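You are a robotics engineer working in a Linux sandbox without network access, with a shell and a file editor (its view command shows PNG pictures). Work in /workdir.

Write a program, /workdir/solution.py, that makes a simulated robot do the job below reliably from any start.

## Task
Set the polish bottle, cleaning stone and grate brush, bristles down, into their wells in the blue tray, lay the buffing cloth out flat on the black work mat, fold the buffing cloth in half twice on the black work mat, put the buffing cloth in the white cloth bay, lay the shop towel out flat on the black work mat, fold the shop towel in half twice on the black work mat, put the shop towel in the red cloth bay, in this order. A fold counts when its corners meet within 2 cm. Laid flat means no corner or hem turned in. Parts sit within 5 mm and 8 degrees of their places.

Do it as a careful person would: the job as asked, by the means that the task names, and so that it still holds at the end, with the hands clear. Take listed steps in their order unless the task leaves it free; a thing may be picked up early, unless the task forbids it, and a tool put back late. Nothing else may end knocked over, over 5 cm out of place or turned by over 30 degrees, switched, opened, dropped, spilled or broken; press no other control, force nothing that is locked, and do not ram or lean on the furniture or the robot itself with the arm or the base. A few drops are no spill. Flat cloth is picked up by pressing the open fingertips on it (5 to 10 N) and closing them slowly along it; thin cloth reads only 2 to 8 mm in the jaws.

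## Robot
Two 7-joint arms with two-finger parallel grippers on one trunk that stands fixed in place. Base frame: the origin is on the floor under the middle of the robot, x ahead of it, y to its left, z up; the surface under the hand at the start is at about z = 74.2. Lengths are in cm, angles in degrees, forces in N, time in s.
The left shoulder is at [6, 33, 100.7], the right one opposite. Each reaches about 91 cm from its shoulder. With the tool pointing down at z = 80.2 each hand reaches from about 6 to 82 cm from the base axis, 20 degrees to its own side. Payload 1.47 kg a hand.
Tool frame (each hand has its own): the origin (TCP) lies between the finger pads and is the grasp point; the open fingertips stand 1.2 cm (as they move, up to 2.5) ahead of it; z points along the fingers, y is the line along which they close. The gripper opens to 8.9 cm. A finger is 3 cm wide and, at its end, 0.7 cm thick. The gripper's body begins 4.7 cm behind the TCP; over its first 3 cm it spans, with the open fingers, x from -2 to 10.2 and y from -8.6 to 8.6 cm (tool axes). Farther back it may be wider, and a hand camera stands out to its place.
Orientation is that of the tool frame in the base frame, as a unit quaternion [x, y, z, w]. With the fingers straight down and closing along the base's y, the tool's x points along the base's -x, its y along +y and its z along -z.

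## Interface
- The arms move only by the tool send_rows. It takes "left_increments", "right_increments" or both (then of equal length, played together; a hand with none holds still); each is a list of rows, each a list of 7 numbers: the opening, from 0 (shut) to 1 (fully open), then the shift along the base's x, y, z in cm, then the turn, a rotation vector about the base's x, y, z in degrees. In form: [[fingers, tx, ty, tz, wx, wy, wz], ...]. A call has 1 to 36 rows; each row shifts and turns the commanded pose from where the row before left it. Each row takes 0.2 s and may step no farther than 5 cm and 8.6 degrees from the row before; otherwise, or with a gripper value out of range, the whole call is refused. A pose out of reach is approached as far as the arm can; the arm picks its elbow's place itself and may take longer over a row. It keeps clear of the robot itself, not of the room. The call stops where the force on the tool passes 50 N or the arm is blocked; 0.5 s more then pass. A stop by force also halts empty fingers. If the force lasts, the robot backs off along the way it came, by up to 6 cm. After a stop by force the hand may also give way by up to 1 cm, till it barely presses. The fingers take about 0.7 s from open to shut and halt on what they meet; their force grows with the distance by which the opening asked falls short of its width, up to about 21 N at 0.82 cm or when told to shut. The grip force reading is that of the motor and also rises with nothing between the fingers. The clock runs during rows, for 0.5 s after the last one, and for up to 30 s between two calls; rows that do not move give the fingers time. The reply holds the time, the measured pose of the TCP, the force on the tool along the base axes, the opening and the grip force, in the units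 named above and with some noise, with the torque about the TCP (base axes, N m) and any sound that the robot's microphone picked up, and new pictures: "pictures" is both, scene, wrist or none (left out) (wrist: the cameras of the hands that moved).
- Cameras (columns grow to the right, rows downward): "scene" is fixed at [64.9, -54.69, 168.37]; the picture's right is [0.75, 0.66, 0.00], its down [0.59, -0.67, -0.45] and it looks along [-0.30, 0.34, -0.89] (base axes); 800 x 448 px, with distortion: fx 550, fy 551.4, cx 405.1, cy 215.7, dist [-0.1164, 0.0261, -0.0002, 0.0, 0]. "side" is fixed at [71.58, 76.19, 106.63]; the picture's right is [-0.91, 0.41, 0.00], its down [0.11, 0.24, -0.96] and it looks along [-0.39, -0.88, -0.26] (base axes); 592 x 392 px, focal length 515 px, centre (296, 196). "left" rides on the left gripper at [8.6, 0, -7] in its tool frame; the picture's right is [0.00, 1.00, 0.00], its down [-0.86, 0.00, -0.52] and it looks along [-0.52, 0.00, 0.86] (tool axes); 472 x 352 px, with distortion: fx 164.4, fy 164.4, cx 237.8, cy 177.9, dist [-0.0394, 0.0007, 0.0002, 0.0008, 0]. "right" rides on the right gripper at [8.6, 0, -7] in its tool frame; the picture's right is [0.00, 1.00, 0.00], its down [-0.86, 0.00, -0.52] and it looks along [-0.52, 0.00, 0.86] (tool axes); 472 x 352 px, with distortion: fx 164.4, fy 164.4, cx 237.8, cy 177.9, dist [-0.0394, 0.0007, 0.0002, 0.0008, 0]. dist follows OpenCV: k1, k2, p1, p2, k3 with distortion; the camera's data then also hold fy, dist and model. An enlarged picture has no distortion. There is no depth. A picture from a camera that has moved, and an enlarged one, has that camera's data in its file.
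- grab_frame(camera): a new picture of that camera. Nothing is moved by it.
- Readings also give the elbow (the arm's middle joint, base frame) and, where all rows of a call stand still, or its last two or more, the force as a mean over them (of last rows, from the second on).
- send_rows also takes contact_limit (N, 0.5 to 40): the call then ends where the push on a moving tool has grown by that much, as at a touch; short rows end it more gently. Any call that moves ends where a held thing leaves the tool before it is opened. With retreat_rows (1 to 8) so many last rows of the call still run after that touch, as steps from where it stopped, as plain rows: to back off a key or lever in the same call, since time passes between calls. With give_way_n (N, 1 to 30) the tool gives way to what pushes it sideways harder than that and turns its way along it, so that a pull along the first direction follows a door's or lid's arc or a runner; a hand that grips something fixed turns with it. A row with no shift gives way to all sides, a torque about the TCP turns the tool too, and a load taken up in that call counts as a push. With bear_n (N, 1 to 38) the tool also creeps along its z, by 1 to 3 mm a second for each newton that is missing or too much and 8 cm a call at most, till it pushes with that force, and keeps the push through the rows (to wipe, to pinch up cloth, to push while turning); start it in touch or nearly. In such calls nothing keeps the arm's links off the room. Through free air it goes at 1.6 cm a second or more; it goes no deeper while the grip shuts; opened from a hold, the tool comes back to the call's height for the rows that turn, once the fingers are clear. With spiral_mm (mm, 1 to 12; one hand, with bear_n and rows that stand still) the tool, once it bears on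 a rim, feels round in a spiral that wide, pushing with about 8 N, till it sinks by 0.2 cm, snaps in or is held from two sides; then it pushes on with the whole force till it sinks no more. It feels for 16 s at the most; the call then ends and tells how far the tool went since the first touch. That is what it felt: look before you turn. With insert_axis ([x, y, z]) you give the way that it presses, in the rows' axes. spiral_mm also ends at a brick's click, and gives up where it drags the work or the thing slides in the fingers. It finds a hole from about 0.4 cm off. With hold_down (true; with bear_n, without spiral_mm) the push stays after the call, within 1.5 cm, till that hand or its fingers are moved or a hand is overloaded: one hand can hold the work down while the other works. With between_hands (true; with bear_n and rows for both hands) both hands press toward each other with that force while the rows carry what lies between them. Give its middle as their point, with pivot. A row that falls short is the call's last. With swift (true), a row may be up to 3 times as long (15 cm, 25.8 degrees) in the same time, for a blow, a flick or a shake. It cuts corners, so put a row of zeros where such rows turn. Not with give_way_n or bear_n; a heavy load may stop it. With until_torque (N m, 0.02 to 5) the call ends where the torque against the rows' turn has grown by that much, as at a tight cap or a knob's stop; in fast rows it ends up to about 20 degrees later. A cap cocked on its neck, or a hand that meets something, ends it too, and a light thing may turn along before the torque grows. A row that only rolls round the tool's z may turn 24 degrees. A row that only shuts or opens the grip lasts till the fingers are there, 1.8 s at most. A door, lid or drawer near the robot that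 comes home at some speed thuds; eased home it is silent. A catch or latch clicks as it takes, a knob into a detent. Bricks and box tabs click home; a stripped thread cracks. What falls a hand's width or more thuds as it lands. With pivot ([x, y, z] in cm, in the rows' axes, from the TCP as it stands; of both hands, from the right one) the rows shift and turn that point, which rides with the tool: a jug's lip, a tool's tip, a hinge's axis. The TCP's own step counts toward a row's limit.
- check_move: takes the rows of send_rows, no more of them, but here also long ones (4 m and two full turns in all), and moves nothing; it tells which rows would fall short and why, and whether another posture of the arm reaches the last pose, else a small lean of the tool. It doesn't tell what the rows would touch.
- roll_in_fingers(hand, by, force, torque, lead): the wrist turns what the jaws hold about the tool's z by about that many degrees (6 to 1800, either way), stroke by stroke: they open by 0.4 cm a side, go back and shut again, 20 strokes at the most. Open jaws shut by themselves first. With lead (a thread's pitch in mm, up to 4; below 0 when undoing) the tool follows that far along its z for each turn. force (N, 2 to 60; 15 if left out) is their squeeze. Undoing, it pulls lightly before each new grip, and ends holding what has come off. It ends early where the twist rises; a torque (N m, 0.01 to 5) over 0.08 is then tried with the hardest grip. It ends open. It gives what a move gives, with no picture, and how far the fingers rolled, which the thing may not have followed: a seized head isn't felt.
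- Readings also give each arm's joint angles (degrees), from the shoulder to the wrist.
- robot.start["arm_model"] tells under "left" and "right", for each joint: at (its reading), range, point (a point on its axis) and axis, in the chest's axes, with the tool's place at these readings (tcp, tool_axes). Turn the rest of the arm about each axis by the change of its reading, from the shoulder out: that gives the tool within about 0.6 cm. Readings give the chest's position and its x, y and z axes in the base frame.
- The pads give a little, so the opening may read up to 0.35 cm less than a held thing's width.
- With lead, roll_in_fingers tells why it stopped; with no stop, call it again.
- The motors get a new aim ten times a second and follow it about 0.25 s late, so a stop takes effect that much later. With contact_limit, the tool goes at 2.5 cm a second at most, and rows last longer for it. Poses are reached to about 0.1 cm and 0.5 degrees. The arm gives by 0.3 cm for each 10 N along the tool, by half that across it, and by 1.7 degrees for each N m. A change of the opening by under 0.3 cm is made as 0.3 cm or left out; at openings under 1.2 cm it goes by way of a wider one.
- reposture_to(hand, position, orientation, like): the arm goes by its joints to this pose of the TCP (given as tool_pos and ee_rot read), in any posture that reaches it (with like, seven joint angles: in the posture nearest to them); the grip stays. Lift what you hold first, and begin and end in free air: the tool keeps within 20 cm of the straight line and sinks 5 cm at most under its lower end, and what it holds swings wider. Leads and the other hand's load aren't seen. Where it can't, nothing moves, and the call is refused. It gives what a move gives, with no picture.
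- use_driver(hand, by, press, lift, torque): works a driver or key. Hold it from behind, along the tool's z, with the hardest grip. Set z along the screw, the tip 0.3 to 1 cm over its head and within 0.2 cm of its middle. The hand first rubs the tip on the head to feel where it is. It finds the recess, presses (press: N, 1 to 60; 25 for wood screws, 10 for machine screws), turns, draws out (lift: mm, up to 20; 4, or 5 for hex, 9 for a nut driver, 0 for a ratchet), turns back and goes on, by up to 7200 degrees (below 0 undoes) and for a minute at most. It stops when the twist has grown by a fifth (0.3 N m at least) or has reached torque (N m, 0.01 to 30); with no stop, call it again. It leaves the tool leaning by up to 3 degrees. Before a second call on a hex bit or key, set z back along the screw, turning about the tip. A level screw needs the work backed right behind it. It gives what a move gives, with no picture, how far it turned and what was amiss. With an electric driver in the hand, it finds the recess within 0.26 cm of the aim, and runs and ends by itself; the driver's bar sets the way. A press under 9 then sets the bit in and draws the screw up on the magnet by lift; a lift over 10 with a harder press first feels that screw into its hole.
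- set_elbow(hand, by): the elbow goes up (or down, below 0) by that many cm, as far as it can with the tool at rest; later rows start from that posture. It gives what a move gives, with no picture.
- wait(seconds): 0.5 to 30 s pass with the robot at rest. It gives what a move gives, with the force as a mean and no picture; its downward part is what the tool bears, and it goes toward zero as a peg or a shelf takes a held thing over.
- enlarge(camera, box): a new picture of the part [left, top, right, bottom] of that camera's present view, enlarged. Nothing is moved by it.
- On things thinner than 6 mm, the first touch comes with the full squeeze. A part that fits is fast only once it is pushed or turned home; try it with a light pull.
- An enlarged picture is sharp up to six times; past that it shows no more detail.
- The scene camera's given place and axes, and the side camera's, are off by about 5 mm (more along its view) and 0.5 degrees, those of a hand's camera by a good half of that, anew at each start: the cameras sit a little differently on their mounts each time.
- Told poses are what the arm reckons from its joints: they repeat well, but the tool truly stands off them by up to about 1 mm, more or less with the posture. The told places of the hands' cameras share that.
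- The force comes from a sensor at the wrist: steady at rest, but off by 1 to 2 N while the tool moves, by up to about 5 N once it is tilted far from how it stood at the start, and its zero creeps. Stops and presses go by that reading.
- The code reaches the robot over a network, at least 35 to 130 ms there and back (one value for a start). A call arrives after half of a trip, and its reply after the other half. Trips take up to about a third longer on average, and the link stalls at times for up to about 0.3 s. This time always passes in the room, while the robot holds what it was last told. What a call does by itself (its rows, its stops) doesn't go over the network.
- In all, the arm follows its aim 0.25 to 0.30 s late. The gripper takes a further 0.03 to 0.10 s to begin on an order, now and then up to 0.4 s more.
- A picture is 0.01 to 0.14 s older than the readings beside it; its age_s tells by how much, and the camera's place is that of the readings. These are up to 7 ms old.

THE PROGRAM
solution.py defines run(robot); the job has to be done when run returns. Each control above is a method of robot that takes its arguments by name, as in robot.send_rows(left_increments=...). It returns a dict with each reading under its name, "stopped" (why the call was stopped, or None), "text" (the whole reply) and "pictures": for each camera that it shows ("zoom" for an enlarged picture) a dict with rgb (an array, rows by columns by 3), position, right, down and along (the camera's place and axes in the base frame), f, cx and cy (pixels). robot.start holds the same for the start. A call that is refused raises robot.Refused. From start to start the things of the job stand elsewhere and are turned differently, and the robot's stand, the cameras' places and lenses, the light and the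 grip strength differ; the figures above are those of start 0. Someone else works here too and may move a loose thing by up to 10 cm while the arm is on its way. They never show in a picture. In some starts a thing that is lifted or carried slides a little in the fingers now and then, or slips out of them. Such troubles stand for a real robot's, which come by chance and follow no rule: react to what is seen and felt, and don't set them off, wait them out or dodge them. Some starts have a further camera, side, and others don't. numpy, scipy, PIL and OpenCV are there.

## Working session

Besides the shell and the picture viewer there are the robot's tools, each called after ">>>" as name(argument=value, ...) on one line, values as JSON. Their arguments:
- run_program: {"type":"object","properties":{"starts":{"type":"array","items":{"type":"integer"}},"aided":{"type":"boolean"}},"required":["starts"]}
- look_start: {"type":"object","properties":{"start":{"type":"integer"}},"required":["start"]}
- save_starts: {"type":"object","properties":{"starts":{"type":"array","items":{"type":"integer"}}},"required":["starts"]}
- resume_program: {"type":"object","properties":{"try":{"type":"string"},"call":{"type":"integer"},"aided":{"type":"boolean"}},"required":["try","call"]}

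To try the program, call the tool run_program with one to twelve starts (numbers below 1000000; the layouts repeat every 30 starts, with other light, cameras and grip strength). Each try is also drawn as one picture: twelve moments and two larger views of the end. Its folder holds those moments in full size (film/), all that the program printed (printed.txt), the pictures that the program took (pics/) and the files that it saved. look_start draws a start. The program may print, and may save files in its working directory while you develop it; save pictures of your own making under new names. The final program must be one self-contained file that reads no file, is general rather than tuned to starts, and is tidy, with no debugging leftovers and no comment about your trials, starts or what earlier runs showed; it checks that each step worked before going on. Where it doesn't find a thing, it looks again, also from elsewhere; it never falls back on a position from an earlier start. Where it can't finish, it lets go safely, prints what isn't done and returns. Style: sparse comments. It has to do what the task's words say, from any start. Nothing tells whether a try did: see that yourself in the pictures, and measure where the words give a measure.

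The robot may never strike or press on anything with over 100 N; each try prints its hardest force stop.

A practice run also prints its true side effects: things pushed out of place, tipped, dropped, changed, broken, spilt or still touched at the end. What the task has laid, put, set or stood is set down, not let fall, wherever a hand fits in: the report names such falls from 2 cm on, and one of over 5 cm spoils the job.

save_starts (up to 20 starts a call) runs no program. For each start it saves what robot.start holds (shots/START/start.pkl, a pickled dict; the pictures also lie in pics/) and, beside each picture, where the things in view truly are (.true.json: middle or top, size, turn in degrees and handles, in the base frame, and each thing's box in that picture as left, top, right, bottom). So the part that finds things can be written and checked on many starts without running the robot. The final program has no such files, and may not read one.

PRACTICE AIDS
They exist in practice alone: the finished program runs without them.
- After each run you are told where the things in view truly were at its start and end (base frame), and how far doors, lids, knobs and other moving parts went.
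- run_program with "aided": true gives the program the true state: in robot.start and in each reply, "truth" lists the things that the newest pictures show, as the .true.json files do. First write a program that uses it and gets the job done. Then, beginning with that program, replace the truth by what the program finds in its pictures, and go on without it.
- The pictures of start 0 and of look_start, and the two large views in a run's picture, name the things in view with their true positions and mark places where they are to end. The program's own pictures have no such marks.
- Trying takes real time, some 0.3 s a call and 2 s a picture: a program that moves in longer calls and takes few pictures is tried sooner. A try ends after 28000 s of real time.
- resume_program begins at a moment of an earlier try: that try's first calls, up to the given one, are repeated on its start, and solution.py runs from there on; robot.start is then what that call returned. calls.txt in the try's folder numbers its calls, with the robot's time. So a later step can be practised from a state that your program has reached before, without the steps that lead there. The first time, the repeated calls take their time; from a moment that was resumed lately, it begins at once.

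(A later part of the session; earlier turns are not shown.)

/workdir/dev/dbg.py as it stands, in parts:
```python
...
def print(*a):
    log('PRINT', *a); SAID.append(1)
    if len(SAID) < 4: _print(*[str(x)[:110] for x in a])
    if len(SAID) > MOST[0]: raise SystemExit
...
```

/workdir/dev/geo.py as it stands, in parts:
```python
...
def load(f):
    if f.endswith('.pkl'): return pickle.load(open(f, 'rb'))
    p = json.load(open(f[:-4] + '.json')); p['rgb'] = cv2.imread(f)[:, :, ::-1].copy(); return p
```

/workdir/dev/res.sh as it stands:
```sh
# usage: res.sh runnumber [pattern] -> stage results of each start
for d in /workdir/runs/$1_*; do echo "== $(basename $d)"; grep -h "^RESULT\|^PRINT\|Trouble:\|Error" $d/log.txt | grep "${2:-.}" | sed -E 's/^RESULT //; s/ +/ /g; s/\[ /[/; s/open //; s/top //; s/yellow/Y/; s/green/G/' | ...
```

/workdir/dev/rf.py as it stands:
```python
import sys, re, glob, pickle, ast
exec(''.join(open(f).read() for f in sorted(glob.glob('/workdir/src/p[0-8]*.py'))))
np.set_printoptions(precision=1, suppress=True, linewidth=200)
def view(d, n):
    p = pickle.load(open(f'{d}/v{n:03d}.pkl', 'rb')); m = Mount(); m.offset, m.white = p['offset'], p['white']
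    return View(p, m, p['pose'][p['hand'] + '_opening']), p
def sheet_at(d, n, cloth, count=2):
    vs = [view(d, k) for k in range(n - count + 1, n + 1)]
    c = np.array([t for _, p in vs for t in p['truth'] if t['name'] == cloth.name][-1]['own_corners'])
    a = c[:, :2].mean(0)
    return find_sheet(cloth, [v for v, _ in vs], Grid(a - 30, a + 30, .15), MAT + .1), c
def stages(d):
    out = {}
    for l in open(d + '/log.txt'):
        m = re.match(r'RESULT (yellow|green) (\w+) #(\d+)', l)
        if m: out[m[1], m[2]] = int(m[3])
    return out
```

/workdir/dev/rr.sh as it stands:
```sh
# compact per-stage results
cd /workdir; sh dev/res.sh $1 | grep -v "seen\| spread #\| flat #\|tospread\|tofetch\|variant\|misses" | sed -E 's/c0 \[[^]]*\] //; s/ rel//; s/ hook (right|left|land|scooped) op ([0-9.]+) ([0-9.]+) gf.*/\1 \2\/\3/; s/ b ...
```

View /workdir/view/m.png

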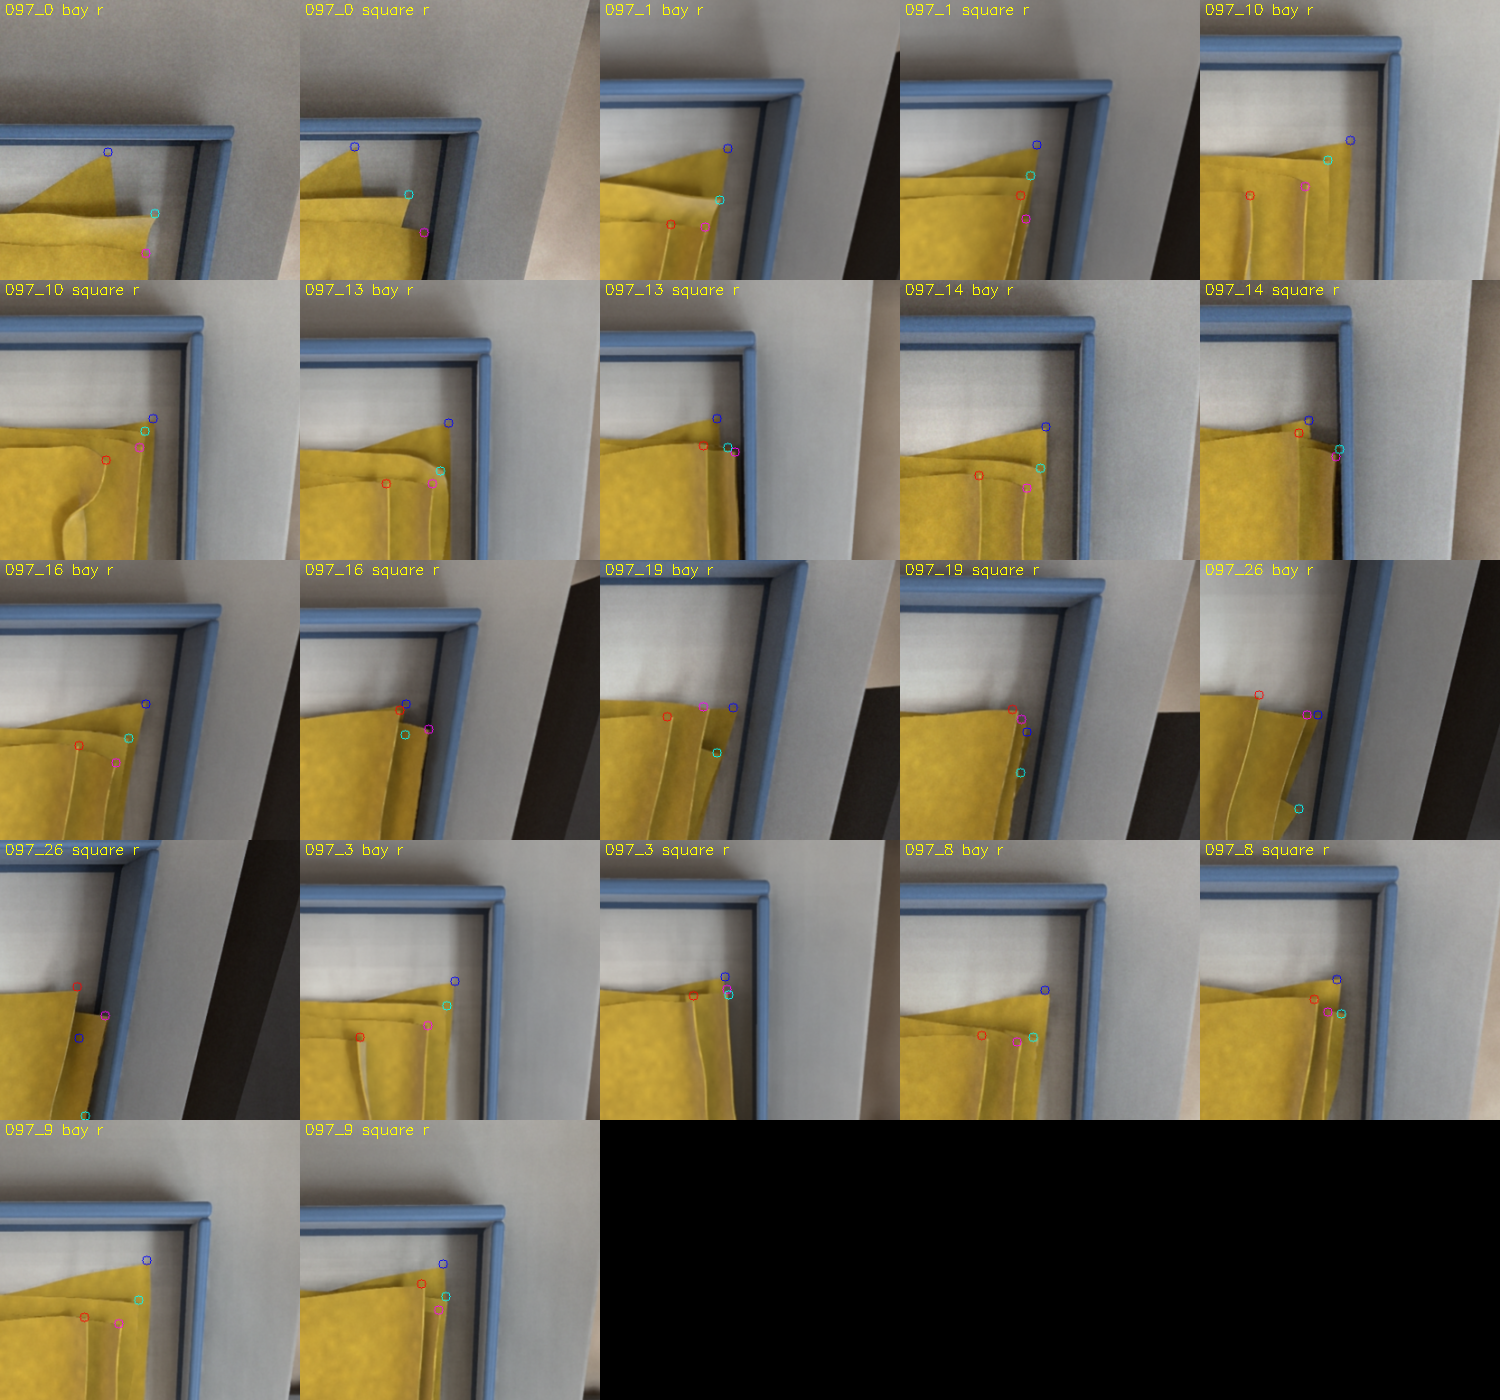

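```bash
cd /workdir; python3 dev/cl.py 097 green bay,square 5; ls -ld --time-style=+%H:%M:%S runs/0[89]* | awk '{print $6, $7}' | tail -45 | tr '\n' ';'; python3 - <<'F'
import pickle
p=pickle.load(open('runs/097_start13/v189.pkl','rb'))
for t in p['truth']:
    if 'cloth' in t['name']: print(t)
F
```

```text
13:52:04 runs/080_start0;14:00:14 runs/081_start0;14:03:35 runs/082_start0;14:07:55 runs/083_start0;14:11:28 runs/084_start0;14:17:21 runs/085_start0;14:21:15 runs/086_start28;14:24:47 runs/087_start28;14:30:07 runs/088_start0;14:34:54 runs/089_start28;14:38:02 runs/090_start0;14:44:35 runs/091_start0;15:01:19 runs/092_start1;15:07:01 runs/092_start11;15:05:36 runs/092_start12;15:05:18 runs/092_start15;15:03:19 runs/092_start2;14:52:26 runs/092_start4;15:01:03 runs/092_start5;15:05:30 runs/092_start7;15:13:13 runs/093_start28;15:15:27 runs/094_start0;15:20:59 runs/095_start0;15:41:16 runs/096_start1;15:51:13 runs/096_start11;15:49:57 runs/096_start12;15:47:47 runs/096_start15;15:50:43 runs/096_start2;15:47:46 runs/096_start20;15:47:54 runs/096_start25;15:42:40 runs/096_start4;15:49:51 runs/096_start5;15:49:32 runs/096_start7;16:18:59 runs/097_start0;16:25:07 runs/097_start1;16:22:26 runs/097_start10;16:24:42 runs/097_start13;16:21:43 runs/097_start14;16:22:16 runs/097_start16;16:22:32 runs/097_start19;16:23:38 runs/097_start26;16:23:08 runs/097_start3;16:14:54 runs/097_start4;16:22:47 runs/097_start8;16:21:50 runs/097_start9;{'name': 'buffing cloth', 'centre': [39.9, -45.1, 74.8], 'corners': [[46.6, -38.6, 75.9], [32.9, -38.9, 74.9], [33.8, -52.4, 74.5], [46.2, -52.6, 75.7]], 'top_z': 76.6, 'own_corners': [[33.8, -52.4, 74.5], [34.2, -51.6, 75.9], [33.1, -51.4, 76.0], [33.4, -51.5, 74.9]], 'lies_open': 0.27}
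{'name': 'white cloth bay', 'top': [41.6, -45.3, 74.3], 'size': [18.0, 17.6], 'yaw': -90.0}
{'name': 'red cloth bay', 'top': [59.6, -45.3, 74.3], 'size': [18.0, 17.6], 'yaw': -90.0}
```

View /workdir/view/m.png

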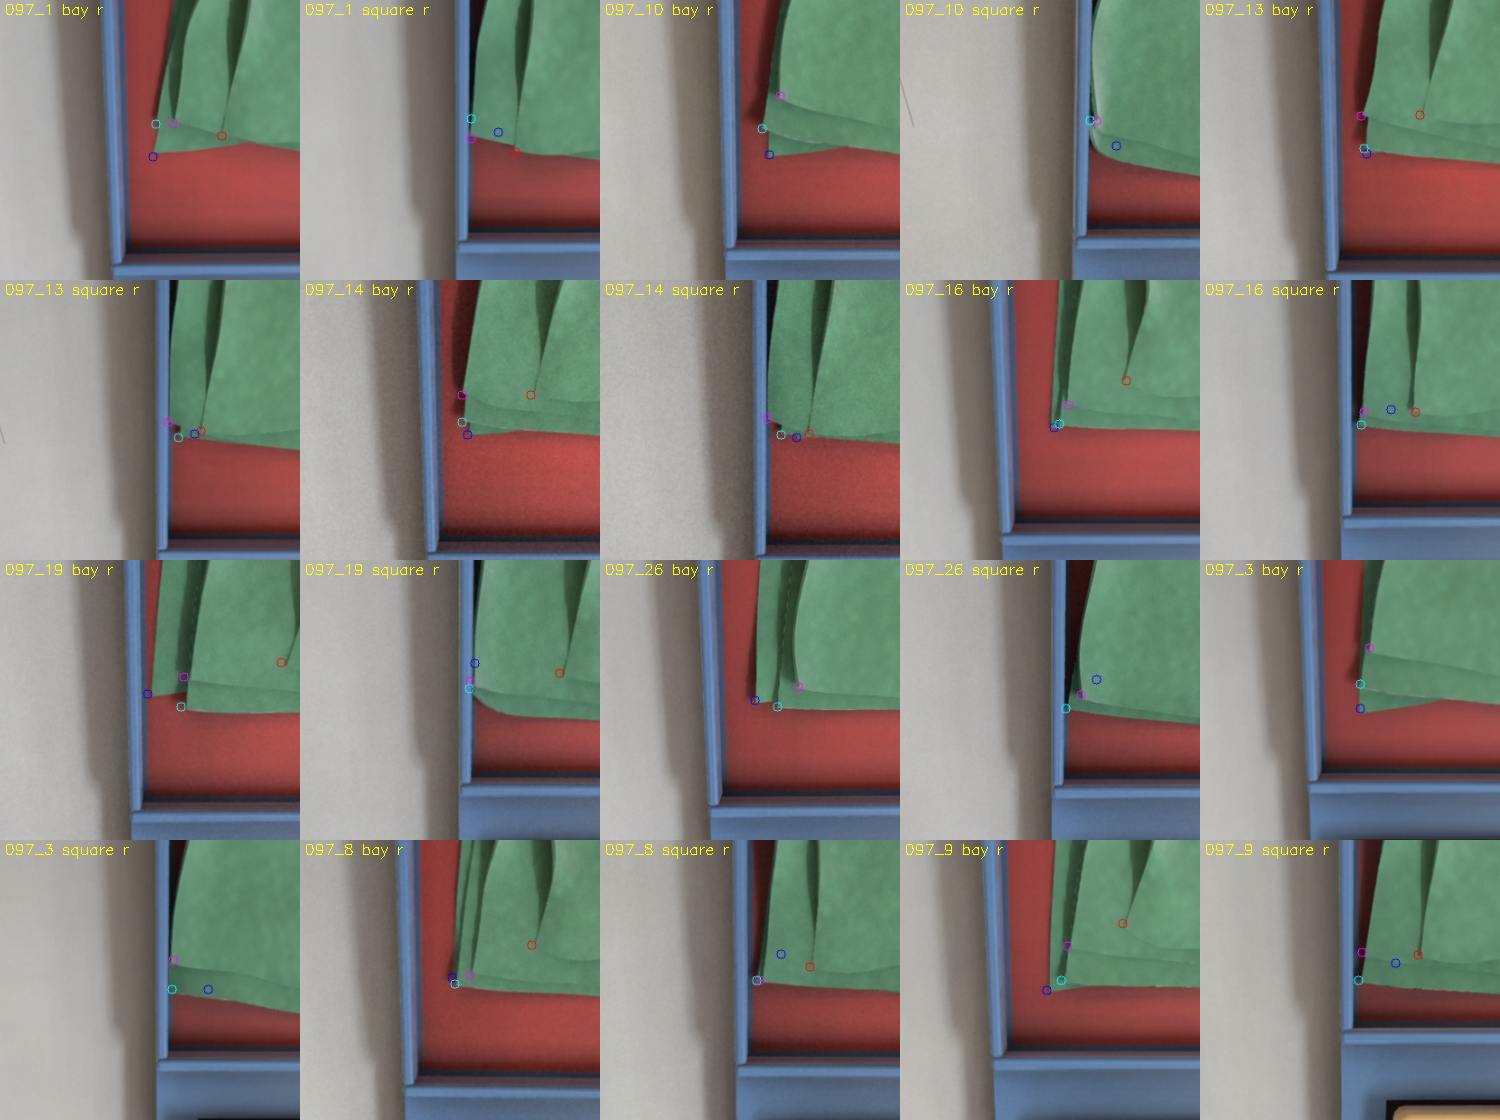

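```bash
cd /workdir; for r in 084 085 086 087 088 089 090 091; do sh dev/res.sh $r | grep -v seen | cut -c1-190; done; cat dev/states.py
```

```text
== 084_start0
Y fold2 #4 hand [40. -13.9 94.1] op 0.0 c0 [30.5 4.8 74.3] rel [[0.3,-0.3,1.4],[-0.1,0.5,1.0],[-0.2,-0.3,0.1]] max 1.5 xy 0.9
Y pinched #13 hand [36.3 -3.5 76.9] op 0.96 c0 [30.5 4.8 74.3] rel [[0.9,2.0,1.3],[-0.2,1.2,0.3],[-0.2,-0.1,0.0]] max 2.7 xy 2.4
Y lift #16 hand [36.3 6.6 91.8] op 0.38 c0 [30.5 4.9 78.6] rel [[1.1,4.2,1.0],[0.0,3.0,1.2],[2.4,0.3,0.8]] max 4.5 xy 4.3
Y over #21 hand [40. -42.3 103.1] op 0.35 c0 [ 41.3 -48. 89.6] rel [[-3.4,2.5,0.8],[-2.8,0.7,1.0],[0.4,3.0,0.8]] max 4.3 xy 4.2
Y bay #26 hand [31.5 -45.2 92. ] op 2.37 c0 [ 26.4 -52.9 74.5] rel [[0.0,3.1,1.3],[0.1,1.9,0.5],[0.3,3.9,0.2]] max 3.9 xy 3.9
== 085_start0
Y fold2 #4 hand [40. -13.9 94.1] op 0.0 c0 [30.5 4.8 74.3] rel [[0.3,-0.3,1.4],[-0.1,0.5,1.0],[-0.2,-0.3,0.1]] max 1.5 xy 0.9
Y under #10 hand [36.4 -6.6 77.8] op 4.51 c0 [30.5 4.8 74.3] rel [[0.3,-0.2,1.4],[-0.1,0.5,1.0],[-0.2,-0.3,0.1]] max 1.4 xy 0.8
Y pinched #15 hand [36.3 -8. 76.9] op 0.38 c0 [30.5 4.8 74.3] rel [[0.1,-1.4,1.4],[-0.2,0.0,1.0],[-0.2,-0.2,0.2]] max 2.0 xy 1.4
Y lift #18 hand [36.3 2. 93.3] op 0.32 c0 [30.4 0.4 77.9] rel [[0.1,2.9,2.7],[0.0,2.4,1.1],[0.6,1.6,0.4]] max 4.0 xy 2.9
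Y over #23 hand [40. -42.2 103.9] op 0.32 c0 [ 41.4 -48.7 88.6] rel [[-2.7,1.0,2.7],[-1.7,0.8,1.1],[-0.9,1.3,0.4]] max 3.9 xy 2.9
Y bay #29 hand [31.5 -45.2 92. ] op 2.4 c0 [ 25.6 -53.4 74.5] rel [[2.3,1.6,1.3],[0.8,1.5,1.2],[0.5,0.9,0.5]] max 3.1 xy 2.8
== 086_start28
G fold1 #1 0.52 75.9 [[35.7,3.9,74.3],[35.5,-24.0,74.3],[34.8,-23.8,75.4],[35.4,4.0,75.5]] [27.9 1.3 27.8 1.2 27.7 28. ]
G sweep #15 hand [37. -22.1 76.3] op 6.4 c0 [35.7 3.9 74.3] rel [[-0.2,-27.9,0.0],[-1.3,-27.7,0.5],[-0.3,0.1,1.2]] max 28.0 xy 28.0
G sweep #18 hand [37.1 -21.4 76.6] op 4.55 c0 [35.7 3.9 74.3] rel [[-0.2,-27.3,0.0],[-1.2,-27.4,0.5],[-0.5,-0.1,1.1]] max 27.4 xy 27.4
G sweep #21 hand [37.1 -20.8 76.7] op 3.17 c0 [35.7 3.9 74.3] rel [[-0.1,-26.0,0.0],[-1.1,-26.2,0.3],[-0.7,-0.3,1.1]] max 26.2 xy 26.2
G sweep #24 hand [37.1 -20.2 76.8] op 1.85 c0 [35.7 3.9 74.3] rel [[-0.1,-24.7,0.0],[-1.1,-24.8,0.2],[-0.7,-0.3,1.1]] max 24.8 xy 24.8
G sweep #27 hand [37.1 -19.7 76.8] op 0.99 c0 [35.7 3.9 74.3] rel [[-0.1,-23.8,0.0],[-1.0,-23.6,0.5],[-0.7,-0.3,1.2]] max 23.8 xy 23.8
G shut #32 hand [37.1 -19.6 76.9] op 0.69 c0 [35.7 3.9 74.3] rel [[-0.1,-23.9,0.0],[-1.0,-23.4,0.7],[-0.7,-0.3,1.2]] max 23.9 xy 23.9
G up 0.69 #34 0.47 79.6 [[35.7,3.9,74.3],[36.1,-19.1,75.9],[34.8,-18.5,78.2],[35.0,3.6,75.5]] [23.1 2.7 22.3 1.4 22.8 22.7]
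== 087_start28
G fold1 #3 0.52 75.9 [[35.7,3.9,74.3],[35.5,-24.0,74.3],[34.8,-23.8,75.4],[35.4,4.0,75.5]] [27.9 1.3 27.8 1.2 27.7 28. ]
G left lop 0.89 #18 hand [36.8 -22.8 84. ] op 3.99 c0 [35.7 3.9 74.3] rel [[0.5,-28.0,0.2],[1.0,-28.1,1.0],[-0.2,-0.1,1.2]] max 28.1 xy 28.1
G right lop 0.89 #25 hand [36.9 -21.2 76.8] op 0.33 c0 [35.7 3.9 74.3] rel [[1.5,-25.1,1.7],[0.3,-25.1,2.6],[-0.3,-0.2,1.2]] max 25.2 xy 25.1
G up lop 0.89 #28 hand [36.4 -20.2 79.8] op 0.33 c0 [35.7 3.9 74.3] rel [[1.1,-24.2,4.7],[-0.1,-24.0,5.4],[-0.3,-0.2,1.2]] max 24.7 xy 24.2
G fold2 #35 hand [41.8 -15.6 94. ] op 2.38 c0 [35.7 3.9 74.3] rel [[1.6,0.2,0.4],[1.6,1.8,0.0],[-0.4,-0.2,1.1]] max 3.0 xy 2.8
== 088_start0
Y fold1 #3 0.5 76.3 [[30.5,4.8,74.3],[31.0,-23.1,74.3],[30.5,-22.7,75.5],[30.6,4.9,75.5]] [27.9 1.4 27.6 1.2 27.5 28. ]
Y left lop 0.26 #22 hand [32.5 -21.8 84. ] op 4.0 c0 [31. 4.5 74.3] rel [[2.0,-27.7,0.0],[3.0,-28.9,2.0],[-0.2,-1.4,1.2]] max 29.1 xy 29.1
Y right lop 0.26 #29 hand [32.6 -20.4 76.9] op 0.19 c0 [31. 4.5 74.3] rel [[2.7,-24.7,0.1],[2.4,-25.0,4.2],[-0.5,-1.6,1.2]] max 25.5 xy 25.1
Y up lop 0.26 #32 hand [32. -19.3 79.8] op 0.19 c0 [31. 4.5 74.3] rel [[2.7,-23.9,3.3],[2.1,-23.8,6.9],[-0.5,-1.6,1.2]] max 24.9 xy 24.1
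Y fold2 #39 hand [40.1 -14.6 93.9] op 2.4 c0 [31. 4.5 74.3] rel [[3.2,-1.3,1.1],[3.0,3.2,-0.2],[-0.7,-1.8,1.1]] max 6.4 xy 6.2
== 089_start28
G fold1 #3 0.52 75.9 [[35.7,3.9,74.3],[35.5,-24.0,74.3],[34.8,-23.8,75.4],[35.4,4.0,75.5]] [27.9 1.3 27.8 1.2 27.7 28. ]
G right lop 0.00 #13 hand [37. -20.4 76.8] op 0.92 c0 [35.7 3.9 74.3] rel [[0.6,-24.5,1.4],[-0.1,-23.9,2.8],[-0.3,0.1,1.2]] max 24.6 xy 24.6
G left lop 0.23 #27 hand [36.4 -20.4 77.3] op 0.92 c0 [35.8 3.9 74.3] rel [[0.2,-24.5,1.8],[-0.9,-23.8,2.8],[0.2,0.0,1.2]] max 24.6 xy 24.5
G up lop 0.23 #30 hand [36.6 -19.3 80.3] op 0.92 c0 [35.8 3.9 74.3] rel [[0.4,-23.5,4.8],[-0.7,-22.8,5.9],[0.2,0.0,1.2]] max 24.0 xy 23.5
G land lop 0.23 #33 hand [37.4 1.6 78.3] op 0.92 c0 [35.8 3.9 74.3] rel [[1.2,-2.8,2.9],[0.1,-1.9,3.8],[-0.2,0.0,0.7]] max 4.2 xy 3.1
G fold2 #39 hand [42. -15.8 94. ] op 2.44 c0 [35.8 3.9 74.3] rel [[0.6,-0.4,0.7],[-0.6,0.7,0.4],[-0.3,0.1,0.2]] max 1.7 xy 1.6
== 090_start0
Y fold1 #3 0.5 76.3 [[30.5,4.8,74.3],[31.0,-23.1,74.3],[30.5,-22.7,75.5],[30.6,4.9,75.5]] [27.9 1.4 27.6 1.2 27.5 28. ]
Y right lop 0.00 #13 hand [32.6 -19.5 76.8] op 0.26 c0 [30.5 4.8 74.3] rel [[0.6,-23.9,0.1],[-0.6,-23.8,2.9],[0.1,0.1,1.2]] max 24.0 xy 24.0
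Y left lop 0.93 #23 hand [32. -19.4 77.4] op 0.26 c0 [30.6 4.8 74.3] rel [[0.6,-24.2,0.3],[-1.0,-24.0,2.7],[0.7,-0.1,1.3]] max 24.2 xy 24.2
Y up lop 0.26 #26 hand [32.1 -18.4 80.4] op 0.26 c0 [30.6 4.8 74.3] rel [[0.6,-23.2,3.3],[-0.7,-23.1,5.9],[0.7,-0.1,1.3]] max 23.9 xy 23.2
Y land lop 0.26 #29 hand [32.6 2.2 78.3] op 0.26 c0 [30.6 4.8 74.3] rel [[0.9,-3.0,1.4],[-0.4,-2.3,3.7],[0.2,0.0,0.8]] max 4.4 xy 3.1
Y fold2 #35 hand [40. -14.5 94. ] op 2.4 c0 [30.6 4.8 74.3] rel [[0.5,-0.5,1.5],[0.0,0.3,0.1],[0.0,0.0,0.0]] max 1.7 xy 0.9
== 091_start0
Y fold2 #4 hand [40. -13.9 94.1] op 0.0 c0 [30.5 4.8 74.3] rel [[0.3,-0.3,1.4],[-0.1,0.5,1.0],[-0.2,-0.3,0.1]] max 1.5 xy 0.9
Y bay #20 hand [31.5 -38.4 93. ] op 2.4 c0 [ 24.1 -52.3 74.5] rel [[2.5,1.4,1.3],[1.0,1.3,1.2],[0.6,0.9,0.6]] max 3.1 xy 2.9
outline [area 199 corners [[23.9, -52.1], [38.6, -52.7], [38.9, -37.5], [24.9, -37.3]] sides [14.72 15.15 14. 14.93] gaps [0.25 0.73 0.99 0.84]]
Y sq1 #29 hand [31.5 -38.4 93. ] op 0.0 c0 [ 24.1 -52.3 74.5] rel [[1.0,0.4,1.3],[0.3,0.8,1.2],[0.2,0.6,0.4]] max 1.7 xy 1.1
outline [area 187 corners [[24.1, -52.2], [38.0, -53.0], [37.2, -37.8], [23.9, -38.2]] sides [13.92 15.15 13.38 13.92] gaps [0. 0.44 0.35 0.45]]
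Y sq2 #37 hand [31.5 -38.2 93.1] op 0.0 c0 [ 24.1 -52.3 74.5] rel [[0.9,0.3,1.4],[0.2,0.7,1.2],[0.2,0.6,0.4]] max 1.7 xy 0.9
outline [area 188 corners [[23.9, -52.2], [38.0, -53.0], [37.1, -37.9], [23.6, -38.3]] sides [14.1 15.15 13.48 13.89] gaps [0.14 0.46 0.43 0.41]]
import re, sys, glob, ast
out = []
for d in sys.argv[1:]:
    for f in sorted(glob.glob(f'/workdir/runs/{d}*/log.txt')):
        at = {}; cloth = 0; flat = None; last = None; stage = ''
        for line in open(f):
            if line.startswith('   #'):
                for h, v in re.findall(r' ([lr]) \[([^]]*)\] F', line): at[h] = [float(x) for x in v.split()]
            if line.startswith(' -> inspect'): last = ast.literal_eval(re.search(r'corners (\[\[.*?\]\])', line).group(1))
            if line.startswith('RESULT'):
                w = line.split(); cloth = int(w[1] == 'green'); stage = w[2]
                if stage == 'flat': flat = last
            if line.startswith('STATE') and len(at) == 2:
                S = ast.literal_eval(line.split(' ', 2)[2]); S.update(at=at['l'] + at['r'], cloth=cloth, flat=S.get('flat') or flat, stage=stage, seen=last); out.append(S)
print('STATES =', out)
```

```bash
cd /workdir; sh dev/rr.sh 096 150 | grep "==\|G \|towel"; diff dev/p6_096.py src/p6_cloth.py | head -80
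```

```text
== 096_start1
== 096_start11
G skew #261 [-0.4,0.0,1.3] [-0.6,-0.1,1.1] max 1.4
G skew #268 [-1.6,0.7,0.8] [2.3,0.2,1.1] max 2.6
G fold1 #275 [1.4,-0.4,0.9] [-1.5,-0.8,0.6] max 1.8
R0.15 L0.3 b0.0 G fold2 #300 [[13.3,-13.2,1.8],[1.1,1.5,0.0],[-1.6,-1.5,0.7]] max 19.2 xy 19.1
S0.67 G bay #312 [[-13.4,-14.4,0.6],[-0.7,-0.7,0.4],[-1.7,1.3,0.8]] max 19.7 xy 19.7
G square #318 [[-13.1,-14.1,1.1],[1.0,0.1,0.1],[0.3,1.9,0.8]] max 20.9 xy 20.9
== 096_start12
G fold1 #275 [-0.9,0.6,1.3] [0.3,0.6,1.2] max 1.7
PRINT shop towel: the cloth is not in the fingers
G skew #288 [-1.5,1.1,0.3] [0.3,0.6,1.2] max 1.9
G fold1 #295 [-1.9,0.2,0.6] [-1.3,-0.1,0.2] max 2.0
R1.04 L0.32 b0.0 PRINT shop towel: a hand fell short of its place
PRINT shop towel: a hand fell short of its place
PRINT shop towel: a hand fell short of its place
PRINT shop towel: a hand fell short of its place
PRINT shop towel: a hand fell short of its place
PRINT shop towel: a hand fell short of its place
PRINT shop towel: a hand fell short of its place
PRINT shop towel: a hand fell short of its place
== 096_start15
G fold1 #225 [-0.6,0.3,1.4] [-0.7,0.2,1.5] max 1.7
R0.24 L0.99 b0.0 G fold2 #252 [[0.6,0.8,0.8],[0.1,1.9,0.0],[-1.3,0.1,0.7]] max 2.4 xy 2.3
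S0.4 G bay #263 [[-1.9,-0.7,0.8],[-0.3,-0.4,0.2],[-0.6,1.2,0.9]] max 2.3 xy 2.3
G square #269 [[0.1,0.4,0.9],[1.3,0.7,0.0],[0.4,1.8,0.3]] max 1.9 xy 1.8
== 096_start2
G fold1 #244 [-0.6,0.4,1.2] [0.2,0.2,1.2] max 1.4
R0.24 L0.27 b0.0 G fold2 #270 [[1.0,0.9,0.4],[0.9,1.7,0.0],[-0.4,-0.1,0.3]] max 2.2 xy 2.2
S0.56 G bay #285 [[0.1,-1.3,0.4],[1.5,-1.4,0.0],[-0.2,0.0,0.3]] max 2.2 xy 2.2
G square #291 [[2.0,0.1,0.2],[2.8,-0.5,0.0],[-0.1,0.1,0.1]] max 3.0 xy 3.0
== 096_start20
G fold1 #231 [-0.3,0.3,1.3] [0.2,0.5,1.2] max 1.4
R0.23 L0.27 b0.0 G fold2 #260 [[0.8,0.5,0.5],[0.3,1.1,0.0],[0.0,0.1,0.2]] max 1.1 xy 1.1
S0.46 G bay #271 [[-1.6,-1.3,0.7],[-0.3,-1.6,0.4],[-0.2,-0.7,0.4]] max 2.2 xy 2.1
G square #277 [[0.5,0.2,0.5],[1.7,-0.3,0.2],[1.0,-0.1,0.1]] max 1.7 xy 1.7
== 096_start25
G fold1 #235 [-0.3,0.3,1.3] [0.1,0.7,1.1] max 1.4
R0.37 L0.33 b0.0 G fold2 #264 [[0.9,0.1,0.7],[0.4,1.0,0.1],[-0.2,0.3,0.2]] max 1.2 xy 1.1
S0.41 G bay #276 [[-2.0,-1.4,0.6],[0.0,-1.6,0.3],[0.1,-0.3,0.8]] max 2.5 xy 2.4
G square #282 [[0.1,0.0,0.9],[1.4,-0.3,0.4],[0.6,0.0,0.5]] max 1.5 xy 1.4
== 096_start4
== 096_start5
G fold1 #236 [-0.5,0.4,1.3] [0.2,0.2,1.1] max 1.4
R0.23 L0.27 b0.0 G fold2 #263 [[1.1,0.3,0.5],[0.7,1.0,0.2],[-0.2,0.0,0.2]] max 1.4 xy 1.3
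S0.42 G bay #275 [[-1.5,-2.3,0.6],[0.1,-2.7,0.3],[0.0,-1.1,1.1]] max 2.8 xy 2.7
G square #281 [[0.1,-0.8,0.9],[1.2,-1.5,0.0],[0.4,-0.7,0.5]] max 1.9 xy 1.9
== 096_start7
G fold1 #231 [-0.5,0.2,1.2] [-0.2,0.1,1.1] max 1.3
R0.22 L0.3 b0.0 G fold2 #258 [[0.4,1.1,0.4],[0.2,1.7,0.0],[-0.2,0.0,0.2]] max 1.8 xy 1.7
S0.48 G bay #269 [[0.2,-1.0,0.5],[1.5,-1.4,0.0],[0.0,-0.4,0.2]] max 2.1 xy 2.1
G square #275 [[2.2,0.5,0.3],[2.7,-0.6,0.0],[0.8,0.2,0.1]] max 2.8 xy 2.8
10,11c10,11
< SLIDE_IN = ((8.5, 100, 15), (11.5, 95, 30), (10.5, 91, 30), (4, 86.5, 30), (-.5, 82.5, 30), (-6.2, 77.8, 30))
< TUNE = dict(crimp=1.6, bend=0, skew=.6, inset=0, square=(2.5, 1.4))
---
> SLIDE_IN = ((4, 99, 30), (11.5, 95, 30), (10.5, 91, 30), (4, 86.5, 30), (-.5, 82.5, 30), (-6.2, 77.8, 30))
> TUNE = dict(crimp=1.6, skew=.6, inset=.4, square=(2.2, 1.2))
84c84,91
<     def aim(self, cloth, sheet, grips_on):
---
>     def close_up(self, hand, spot):
>         """An enlarged picture of this spot, taken from straight above it."""
>         yaw = 270 if hand == 'left' else -90 if spot[1] > self.tray.place[1] + 9 else -270
>         self.fly({hand: (vec(max(spot[0], 30), spot[1] + 8.6 * toward(yaw)[1], 92), yaw)}, 90)
>         pixel = np.maximum(self.look(hand).project(vec(spot, MAT + 1))[0], (58, 43))
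>         return View(self.call_camera('enlarge', hand, box=[int(v) for v in vec(pixel - (58, 43), pixel + (58, 43))]), self.mounts[hand])
> 
>     def aim(self, cloth, sheet, grips_on, play=1.5):
86a94,95
>         if len(grips) > 1 and norm(grips['left'].edge - grips['right'].edge) < 18:
>             raise Trouble('there is no room for both hands on the cloth')
89c98
<         if not closer or max(norm(grips[h].edge - g.edge) for h, g in grips_on(closer).items()) > 1.5:
---
>         if not closer or max(norm(grips[h].edge - g.edge) for h, g in grips_on(closer).items()) > play:
200d208
<         HOOK(self, 'crimping')
202d209
<         HOOK(self, 'crimped')
217,218c224
<         if cloth.bites[0] == LONG_BITE:
<             self.crimp(sheet)
---
>         self.crimp(sheet)
253,255c259,260
<         if TUNE['bend'] and bite == LONG_BITE:
<             here = self.place('right'); tips = here + self.axes('right')[:, 2] * finger_reach(0)
<             self.go('right', dict(to=tips + .6 * UP - tool_axes(0, out * TUNE['bend'])[:, 2] * finger_reach(0), lean=out * TUNE['bend']), dict(rows=3), dict(to=here + .3 * UP, lean=(0, 0)))
---
>         if self.shows(cloth, [start + far * a - out * b for a in (.8, 1.4, 2, 2.6) for b in (.3, .7, 1.1, 1.5)]):
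>             raise Trouble('the lower layer stayed behind')
258c263
<         self.pinch(self.aim(cloth, sheet, lambda s: {'left': Grip(s.edge(place, out), out, bearing(far) + 180, 2, LONG_BITE)}))
---
>         self.pinch(self.aim(cloth, sheet, lambda s: {'left': Grip(s.edge(place, out), out, bearing(far) + 180, 2, LONG_BITE)}, 4))
261d265
<         taken = {h: dict(to=self.place(h) + .3 * UP, lean=self.lean(h)) for h in HANDS}
269,272d272
<         self.move({h: path[:1] for h, path in paths.items()}, step=2)
<         if self.shows(cloth, [start + far * a - out * b for a in (.6, 1.4, 2.2, 3) for b in (.6, 1.4, 2.2, 3, 3.8)]):
<             self.move({h: [taken[h]] for h in HANDS}, step=2)
<             raise Trouble('the lower layer stayed behind')
274c274
<         self.move({h: path[1:] for h, path in paths.items()}, step=2)
---
>         self.move(paths, step=2)
282c282
<         view = self.look('right')
---
>         view = View(self.call_camera('grab_frame', 'right'), self.mounts['right'])
305a306,307
>         self.go('right', dict(yaw=min(self.yaw('right'), -130)))
>         self.raise_elbow('right')
307c309,310
<         self.go('right', dict(to=vec(max(bay[0], 40), bay[1] + 4, 104), yaw=bearing(self.tray.axes[:, 0]) - 270), step=3)
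---
>         self.go('right', dict(to=vec(max(bay[0], 40), bay[1], 104), yaw=bearing(self.tray.axes[:, 0]) - 270), step=3)
>         self.raise_elbow('right', 8)
309c312,313
<         self.go('right', *[dict(to=vec(bay + outward * s, z), lean=outward * lean) for s, z, lean in SLIDE_IN], step=1.5)
---
>         tilt = side * toward(np.clip(bearing(bay - SHOULDER['right']), -4, 4))
>         self.go('right', *[dict(to=vec(bay + outward * s, z), lean=tilt * lean) for s, z, lean in SLIDE_IN], step=1.5)
354c358
<                 elif on_mat and flat and sheet.measures(CLOTH / 2 + .5, CLOTH / 2 + .3, 2.5):
---
>                 elif on_mat and flat and 160 < sheet.area < 240:
359c363
<                     step = 'true up' if max(map(norm, misses.values())) > 1.3 and tries['true up'] < 3 else 'second fold'
---
>                     step = 'second fold'
```

```bash
cd /workdir; python3 dev/cl.py 097 green fold1 6
```

```text
(no output)
```

View /workdir/view/m.png

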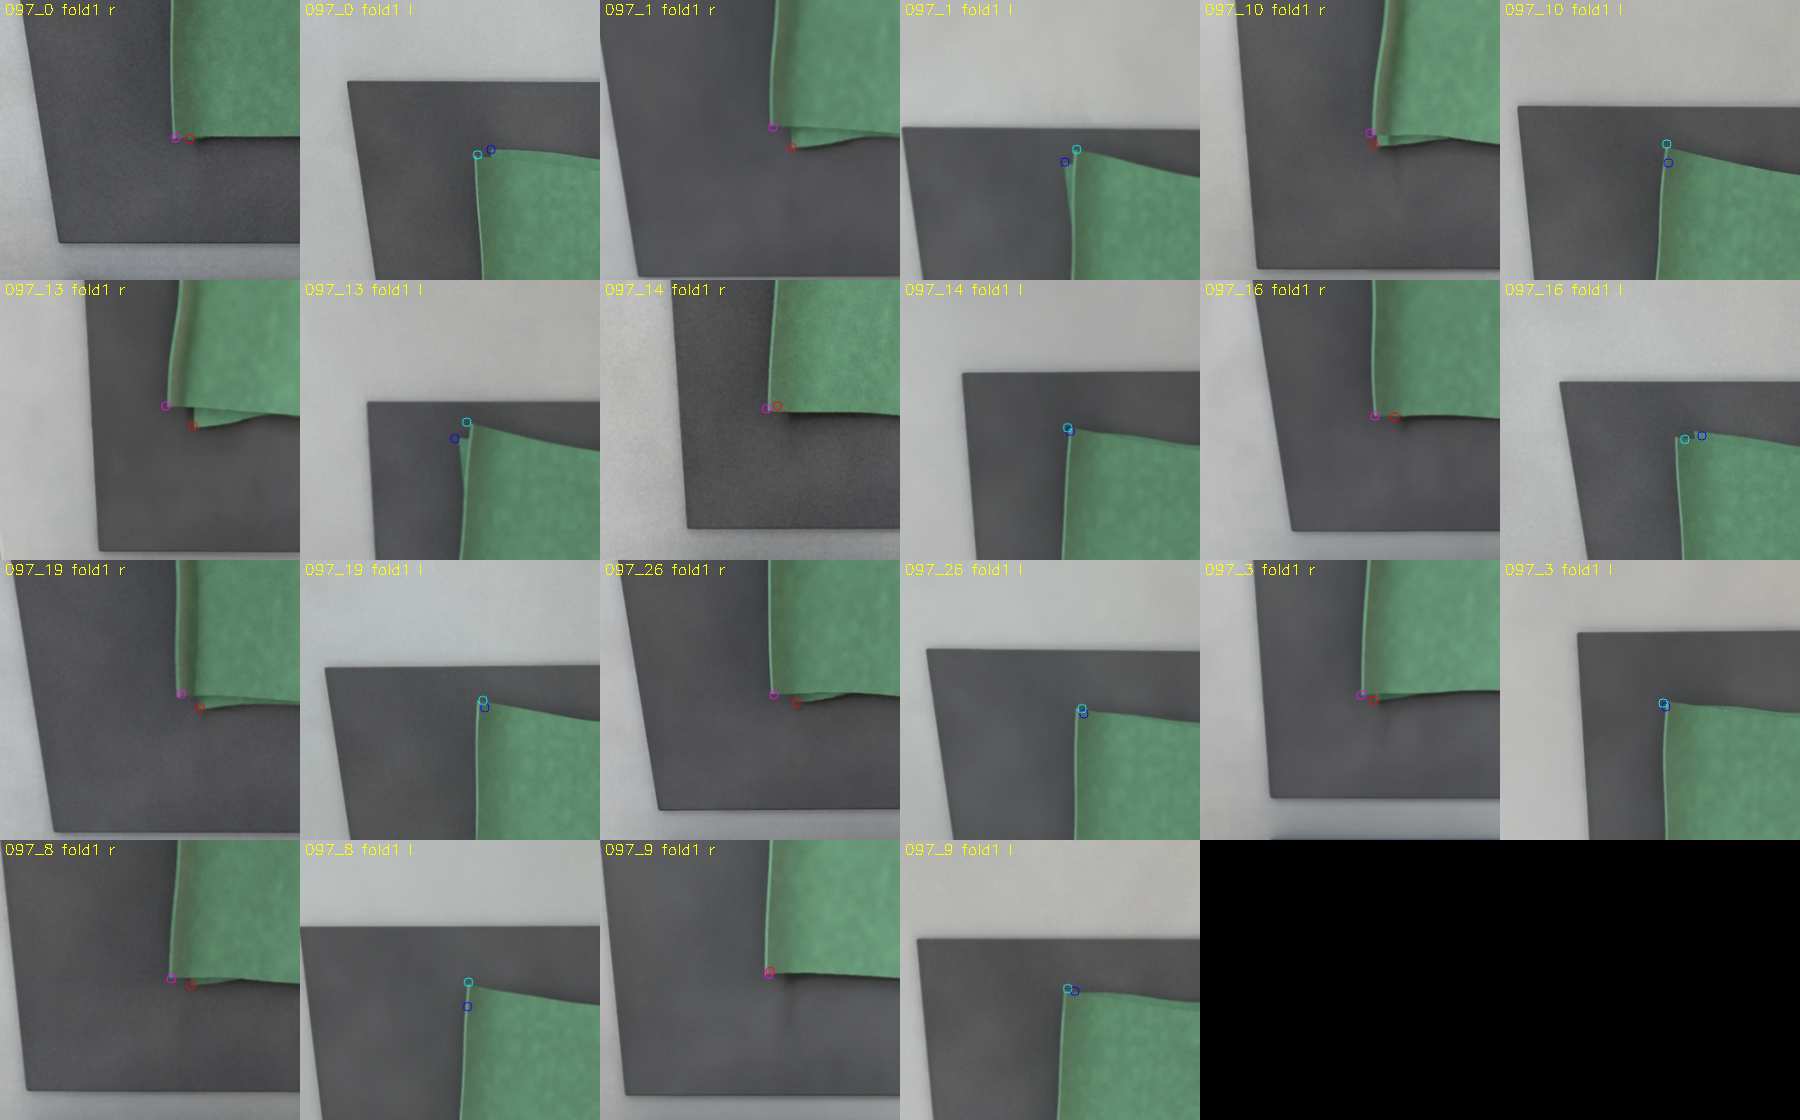

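```bash
cd /workdir; grep -n "" runs/097_start26/log.txt | sed -n '/#188 /,/#212 /p' | grep "#\|PRINT" | sed -E 's/^[0-9]+: +//; s/ +/ /g' | cut -c1-210; ls shots | tr '\n' ' '
```

```text
#188 look right
#189 t353.4 send r [33.81 3.12 77.08] F[0.3, 0.2, 0.3] op 1.29 gf 1.8 ey -35 j7 -142 J[-19, 35, 58, 151, -9] 
#190 t354.8 send r [33.77 2.74 76.88] F[0.1, 0.2, 0.3] op 0.91 gf 25.7 ey -35 j7 -142 J[-20, 35, 58, 151, -10] 
#191 t359.1 send r [ 33.71 12.72 103.96] F[-0.2, -0.1, -0.1] op 0.91 gf 26.1 ey -26 j7 -112 J[14, 17, 52, 91, -13] 
#192 t362.9 send r [ 33.74 12.69 103.94] F[-0.1, 0.2, 0.1] op 0.28 gf 8.6 ey -25 j7 14 J[28, 13, 36, 91, -8] 
#193 t364.4 repo {'hand': 'right', 'position': [33.74, 12.69, 103.94], 'orientation': [0.905, 0.426, -0.002, 0.001], 'like': [58.736595541784034, np.float64(10.895550198030172), 0, 91.1, 0, 78.3, 13.9]} r [ 33.
#194 t368.9 send r [ 40.05 -35.24 103.9 ] F[-0.1, 0.3, 0.2] op 0.28 gf 10.0 ey -37 j7 94 J[17, -28, -16, 130, -8] 
#195 t370.1 repo {'hand': 'right', 'position': [40.05, -35.24, 103.9], 'orientation': [0.709, -0.705, -0.001, 0.0], 'like': [-3.7638144117332986, np.float64(-27.052654082029623), 0, 130.5, 0, 77.0, 93.6]} r [ 4
#196 t377.3 send r [ 37.8 -35.22 77.81] F[-1.3, 0.0, 1.6] op 0.28 gf 10.2 ey -34 j7 84 J[-1, 15, -4, 132, 1] 
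#197 t380.1 send r [ 39.15 -35.26 91.97] F[0.2, 0.1, 0.2] op 2.45 gf 0.1 ey -33 j7 87 J[0, -24, -3, 149, -2] 
#198 t381.2 send r [ 34. -29.26 94.06] F[0.0, 0.1, 0.4] op 2.45 gf 0.1 ey -34 j7 96 J[5, -37, 2, 154, 1] 
#199 look right
462:RESULT yellow bay #199 c0 [23.4,-38.9,74.7] rel [[2.5,-0.6,1.1],[0.6,0.0,0.7],[0.3,3.2,0.3]] max 4.5 xy 4.4
#200 t382.4 send r [ 29.95 -30.46 91.9 ] F[-0.2, -0.3, 0.1] op 2.45 gf 0.2 ey -34 j7 95 J[5, -46, 1, 162, 1] 
#201 look right
#202 zoom right
#203 t383.7 send r [ 26.83 -35.45 90.06] F[-0.2, 0.1, 0.4] op 2.45 gf 0.2 ey -33 j7 87 J[-2, -55, -5, 169, -4] 
#204 t385.8 send r [ 26.79 -35.57 77.36] F[-0.1, 0.0, 0.4] op 0.0 gf 21.1 ey -33 j7 86 J[-4, -28, -6, 181, -6] 
#205 t388.5 send {'bear_n': 3} r [ 24.53 -36.71 77.15] F[0.8, 0.0, 1.7] op 0.0 gf 21.0 ey -46 j7 115 J[25, -49, -63, 180, -63] 
#206 t389.8 send r [ 24.56 -36.74 79.91] F[0.0, -0.1, 0.4] op 0.0 gf 20.6 ey -46 j7 112 J[22, -59, -55, 180, -55] 
#207 t391.2 send r [ 24.58 -36.75 90.86] F[0.1, 0.1, 0.3] op 0.0 gf 21.6 ey -48 j7 112 J[28, -75, -35, 169, -34] 5 (right hand): the arm was blocked (forearm on something ou the right forearm leant on something
476:PRINT buffing cloth: stopped in row 5 (right hand): the arm was blocked (forearm on something outside); the commanded pose is now the measured one
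#208 t392.3 send r [ 24.58 -36.68 91.38] F[0.0, 0.0, 0.3] op 0.0 gf 20.9 ey -48 j7 112 J[28, -75, -34, 168, -33] 2 (right hand): the arm was blocked; the commanded pose is n the right forearm leant on something
480:PRINT buffing cloth: stopped in row 2 (right hand): the arm was blocked; the commanded pose is now the measured one
#209 t394.1 send r [ 24.42 -36.76 91.75] F[0.1, 0.3, 0.3] op 0.0 gf 21.2 ey -47 j7 109 J[26, -74, -32, 168, -30] 3 (right hand): the arm was blocked (forearm on something ou the right forearm leant on something
484:PRINT buffing cloth: stopped in row 3 (right hand): the arm was blocked (forearm on something outside); the commanded pose is now the measured one
#210 t395.6 send r [ 33.96 -27.14 94. ] F[0.1, -0.4, 0.8] op 0.0 gf 21.4 ey -46 j7 121 J[45, -41, -30, 152, -21] 
#211 t396.9 repo {'hand': 'right', 'position': [33.96, -27.14, 94.0], 'orientation': [0.708, -0.707, 0.0, 0.003], 'like': [11.837010455440376, np.float64(-35.82319109561502), 0, 152.3, 0, 66.8, 120.7]} r [ 33.9
#212 look right
0 1 10 11 12 13 14 15 16 17 18 19 2 20 21 22 23 24 25 26 27 28 29 3 4 5 6 7 8 9 
```

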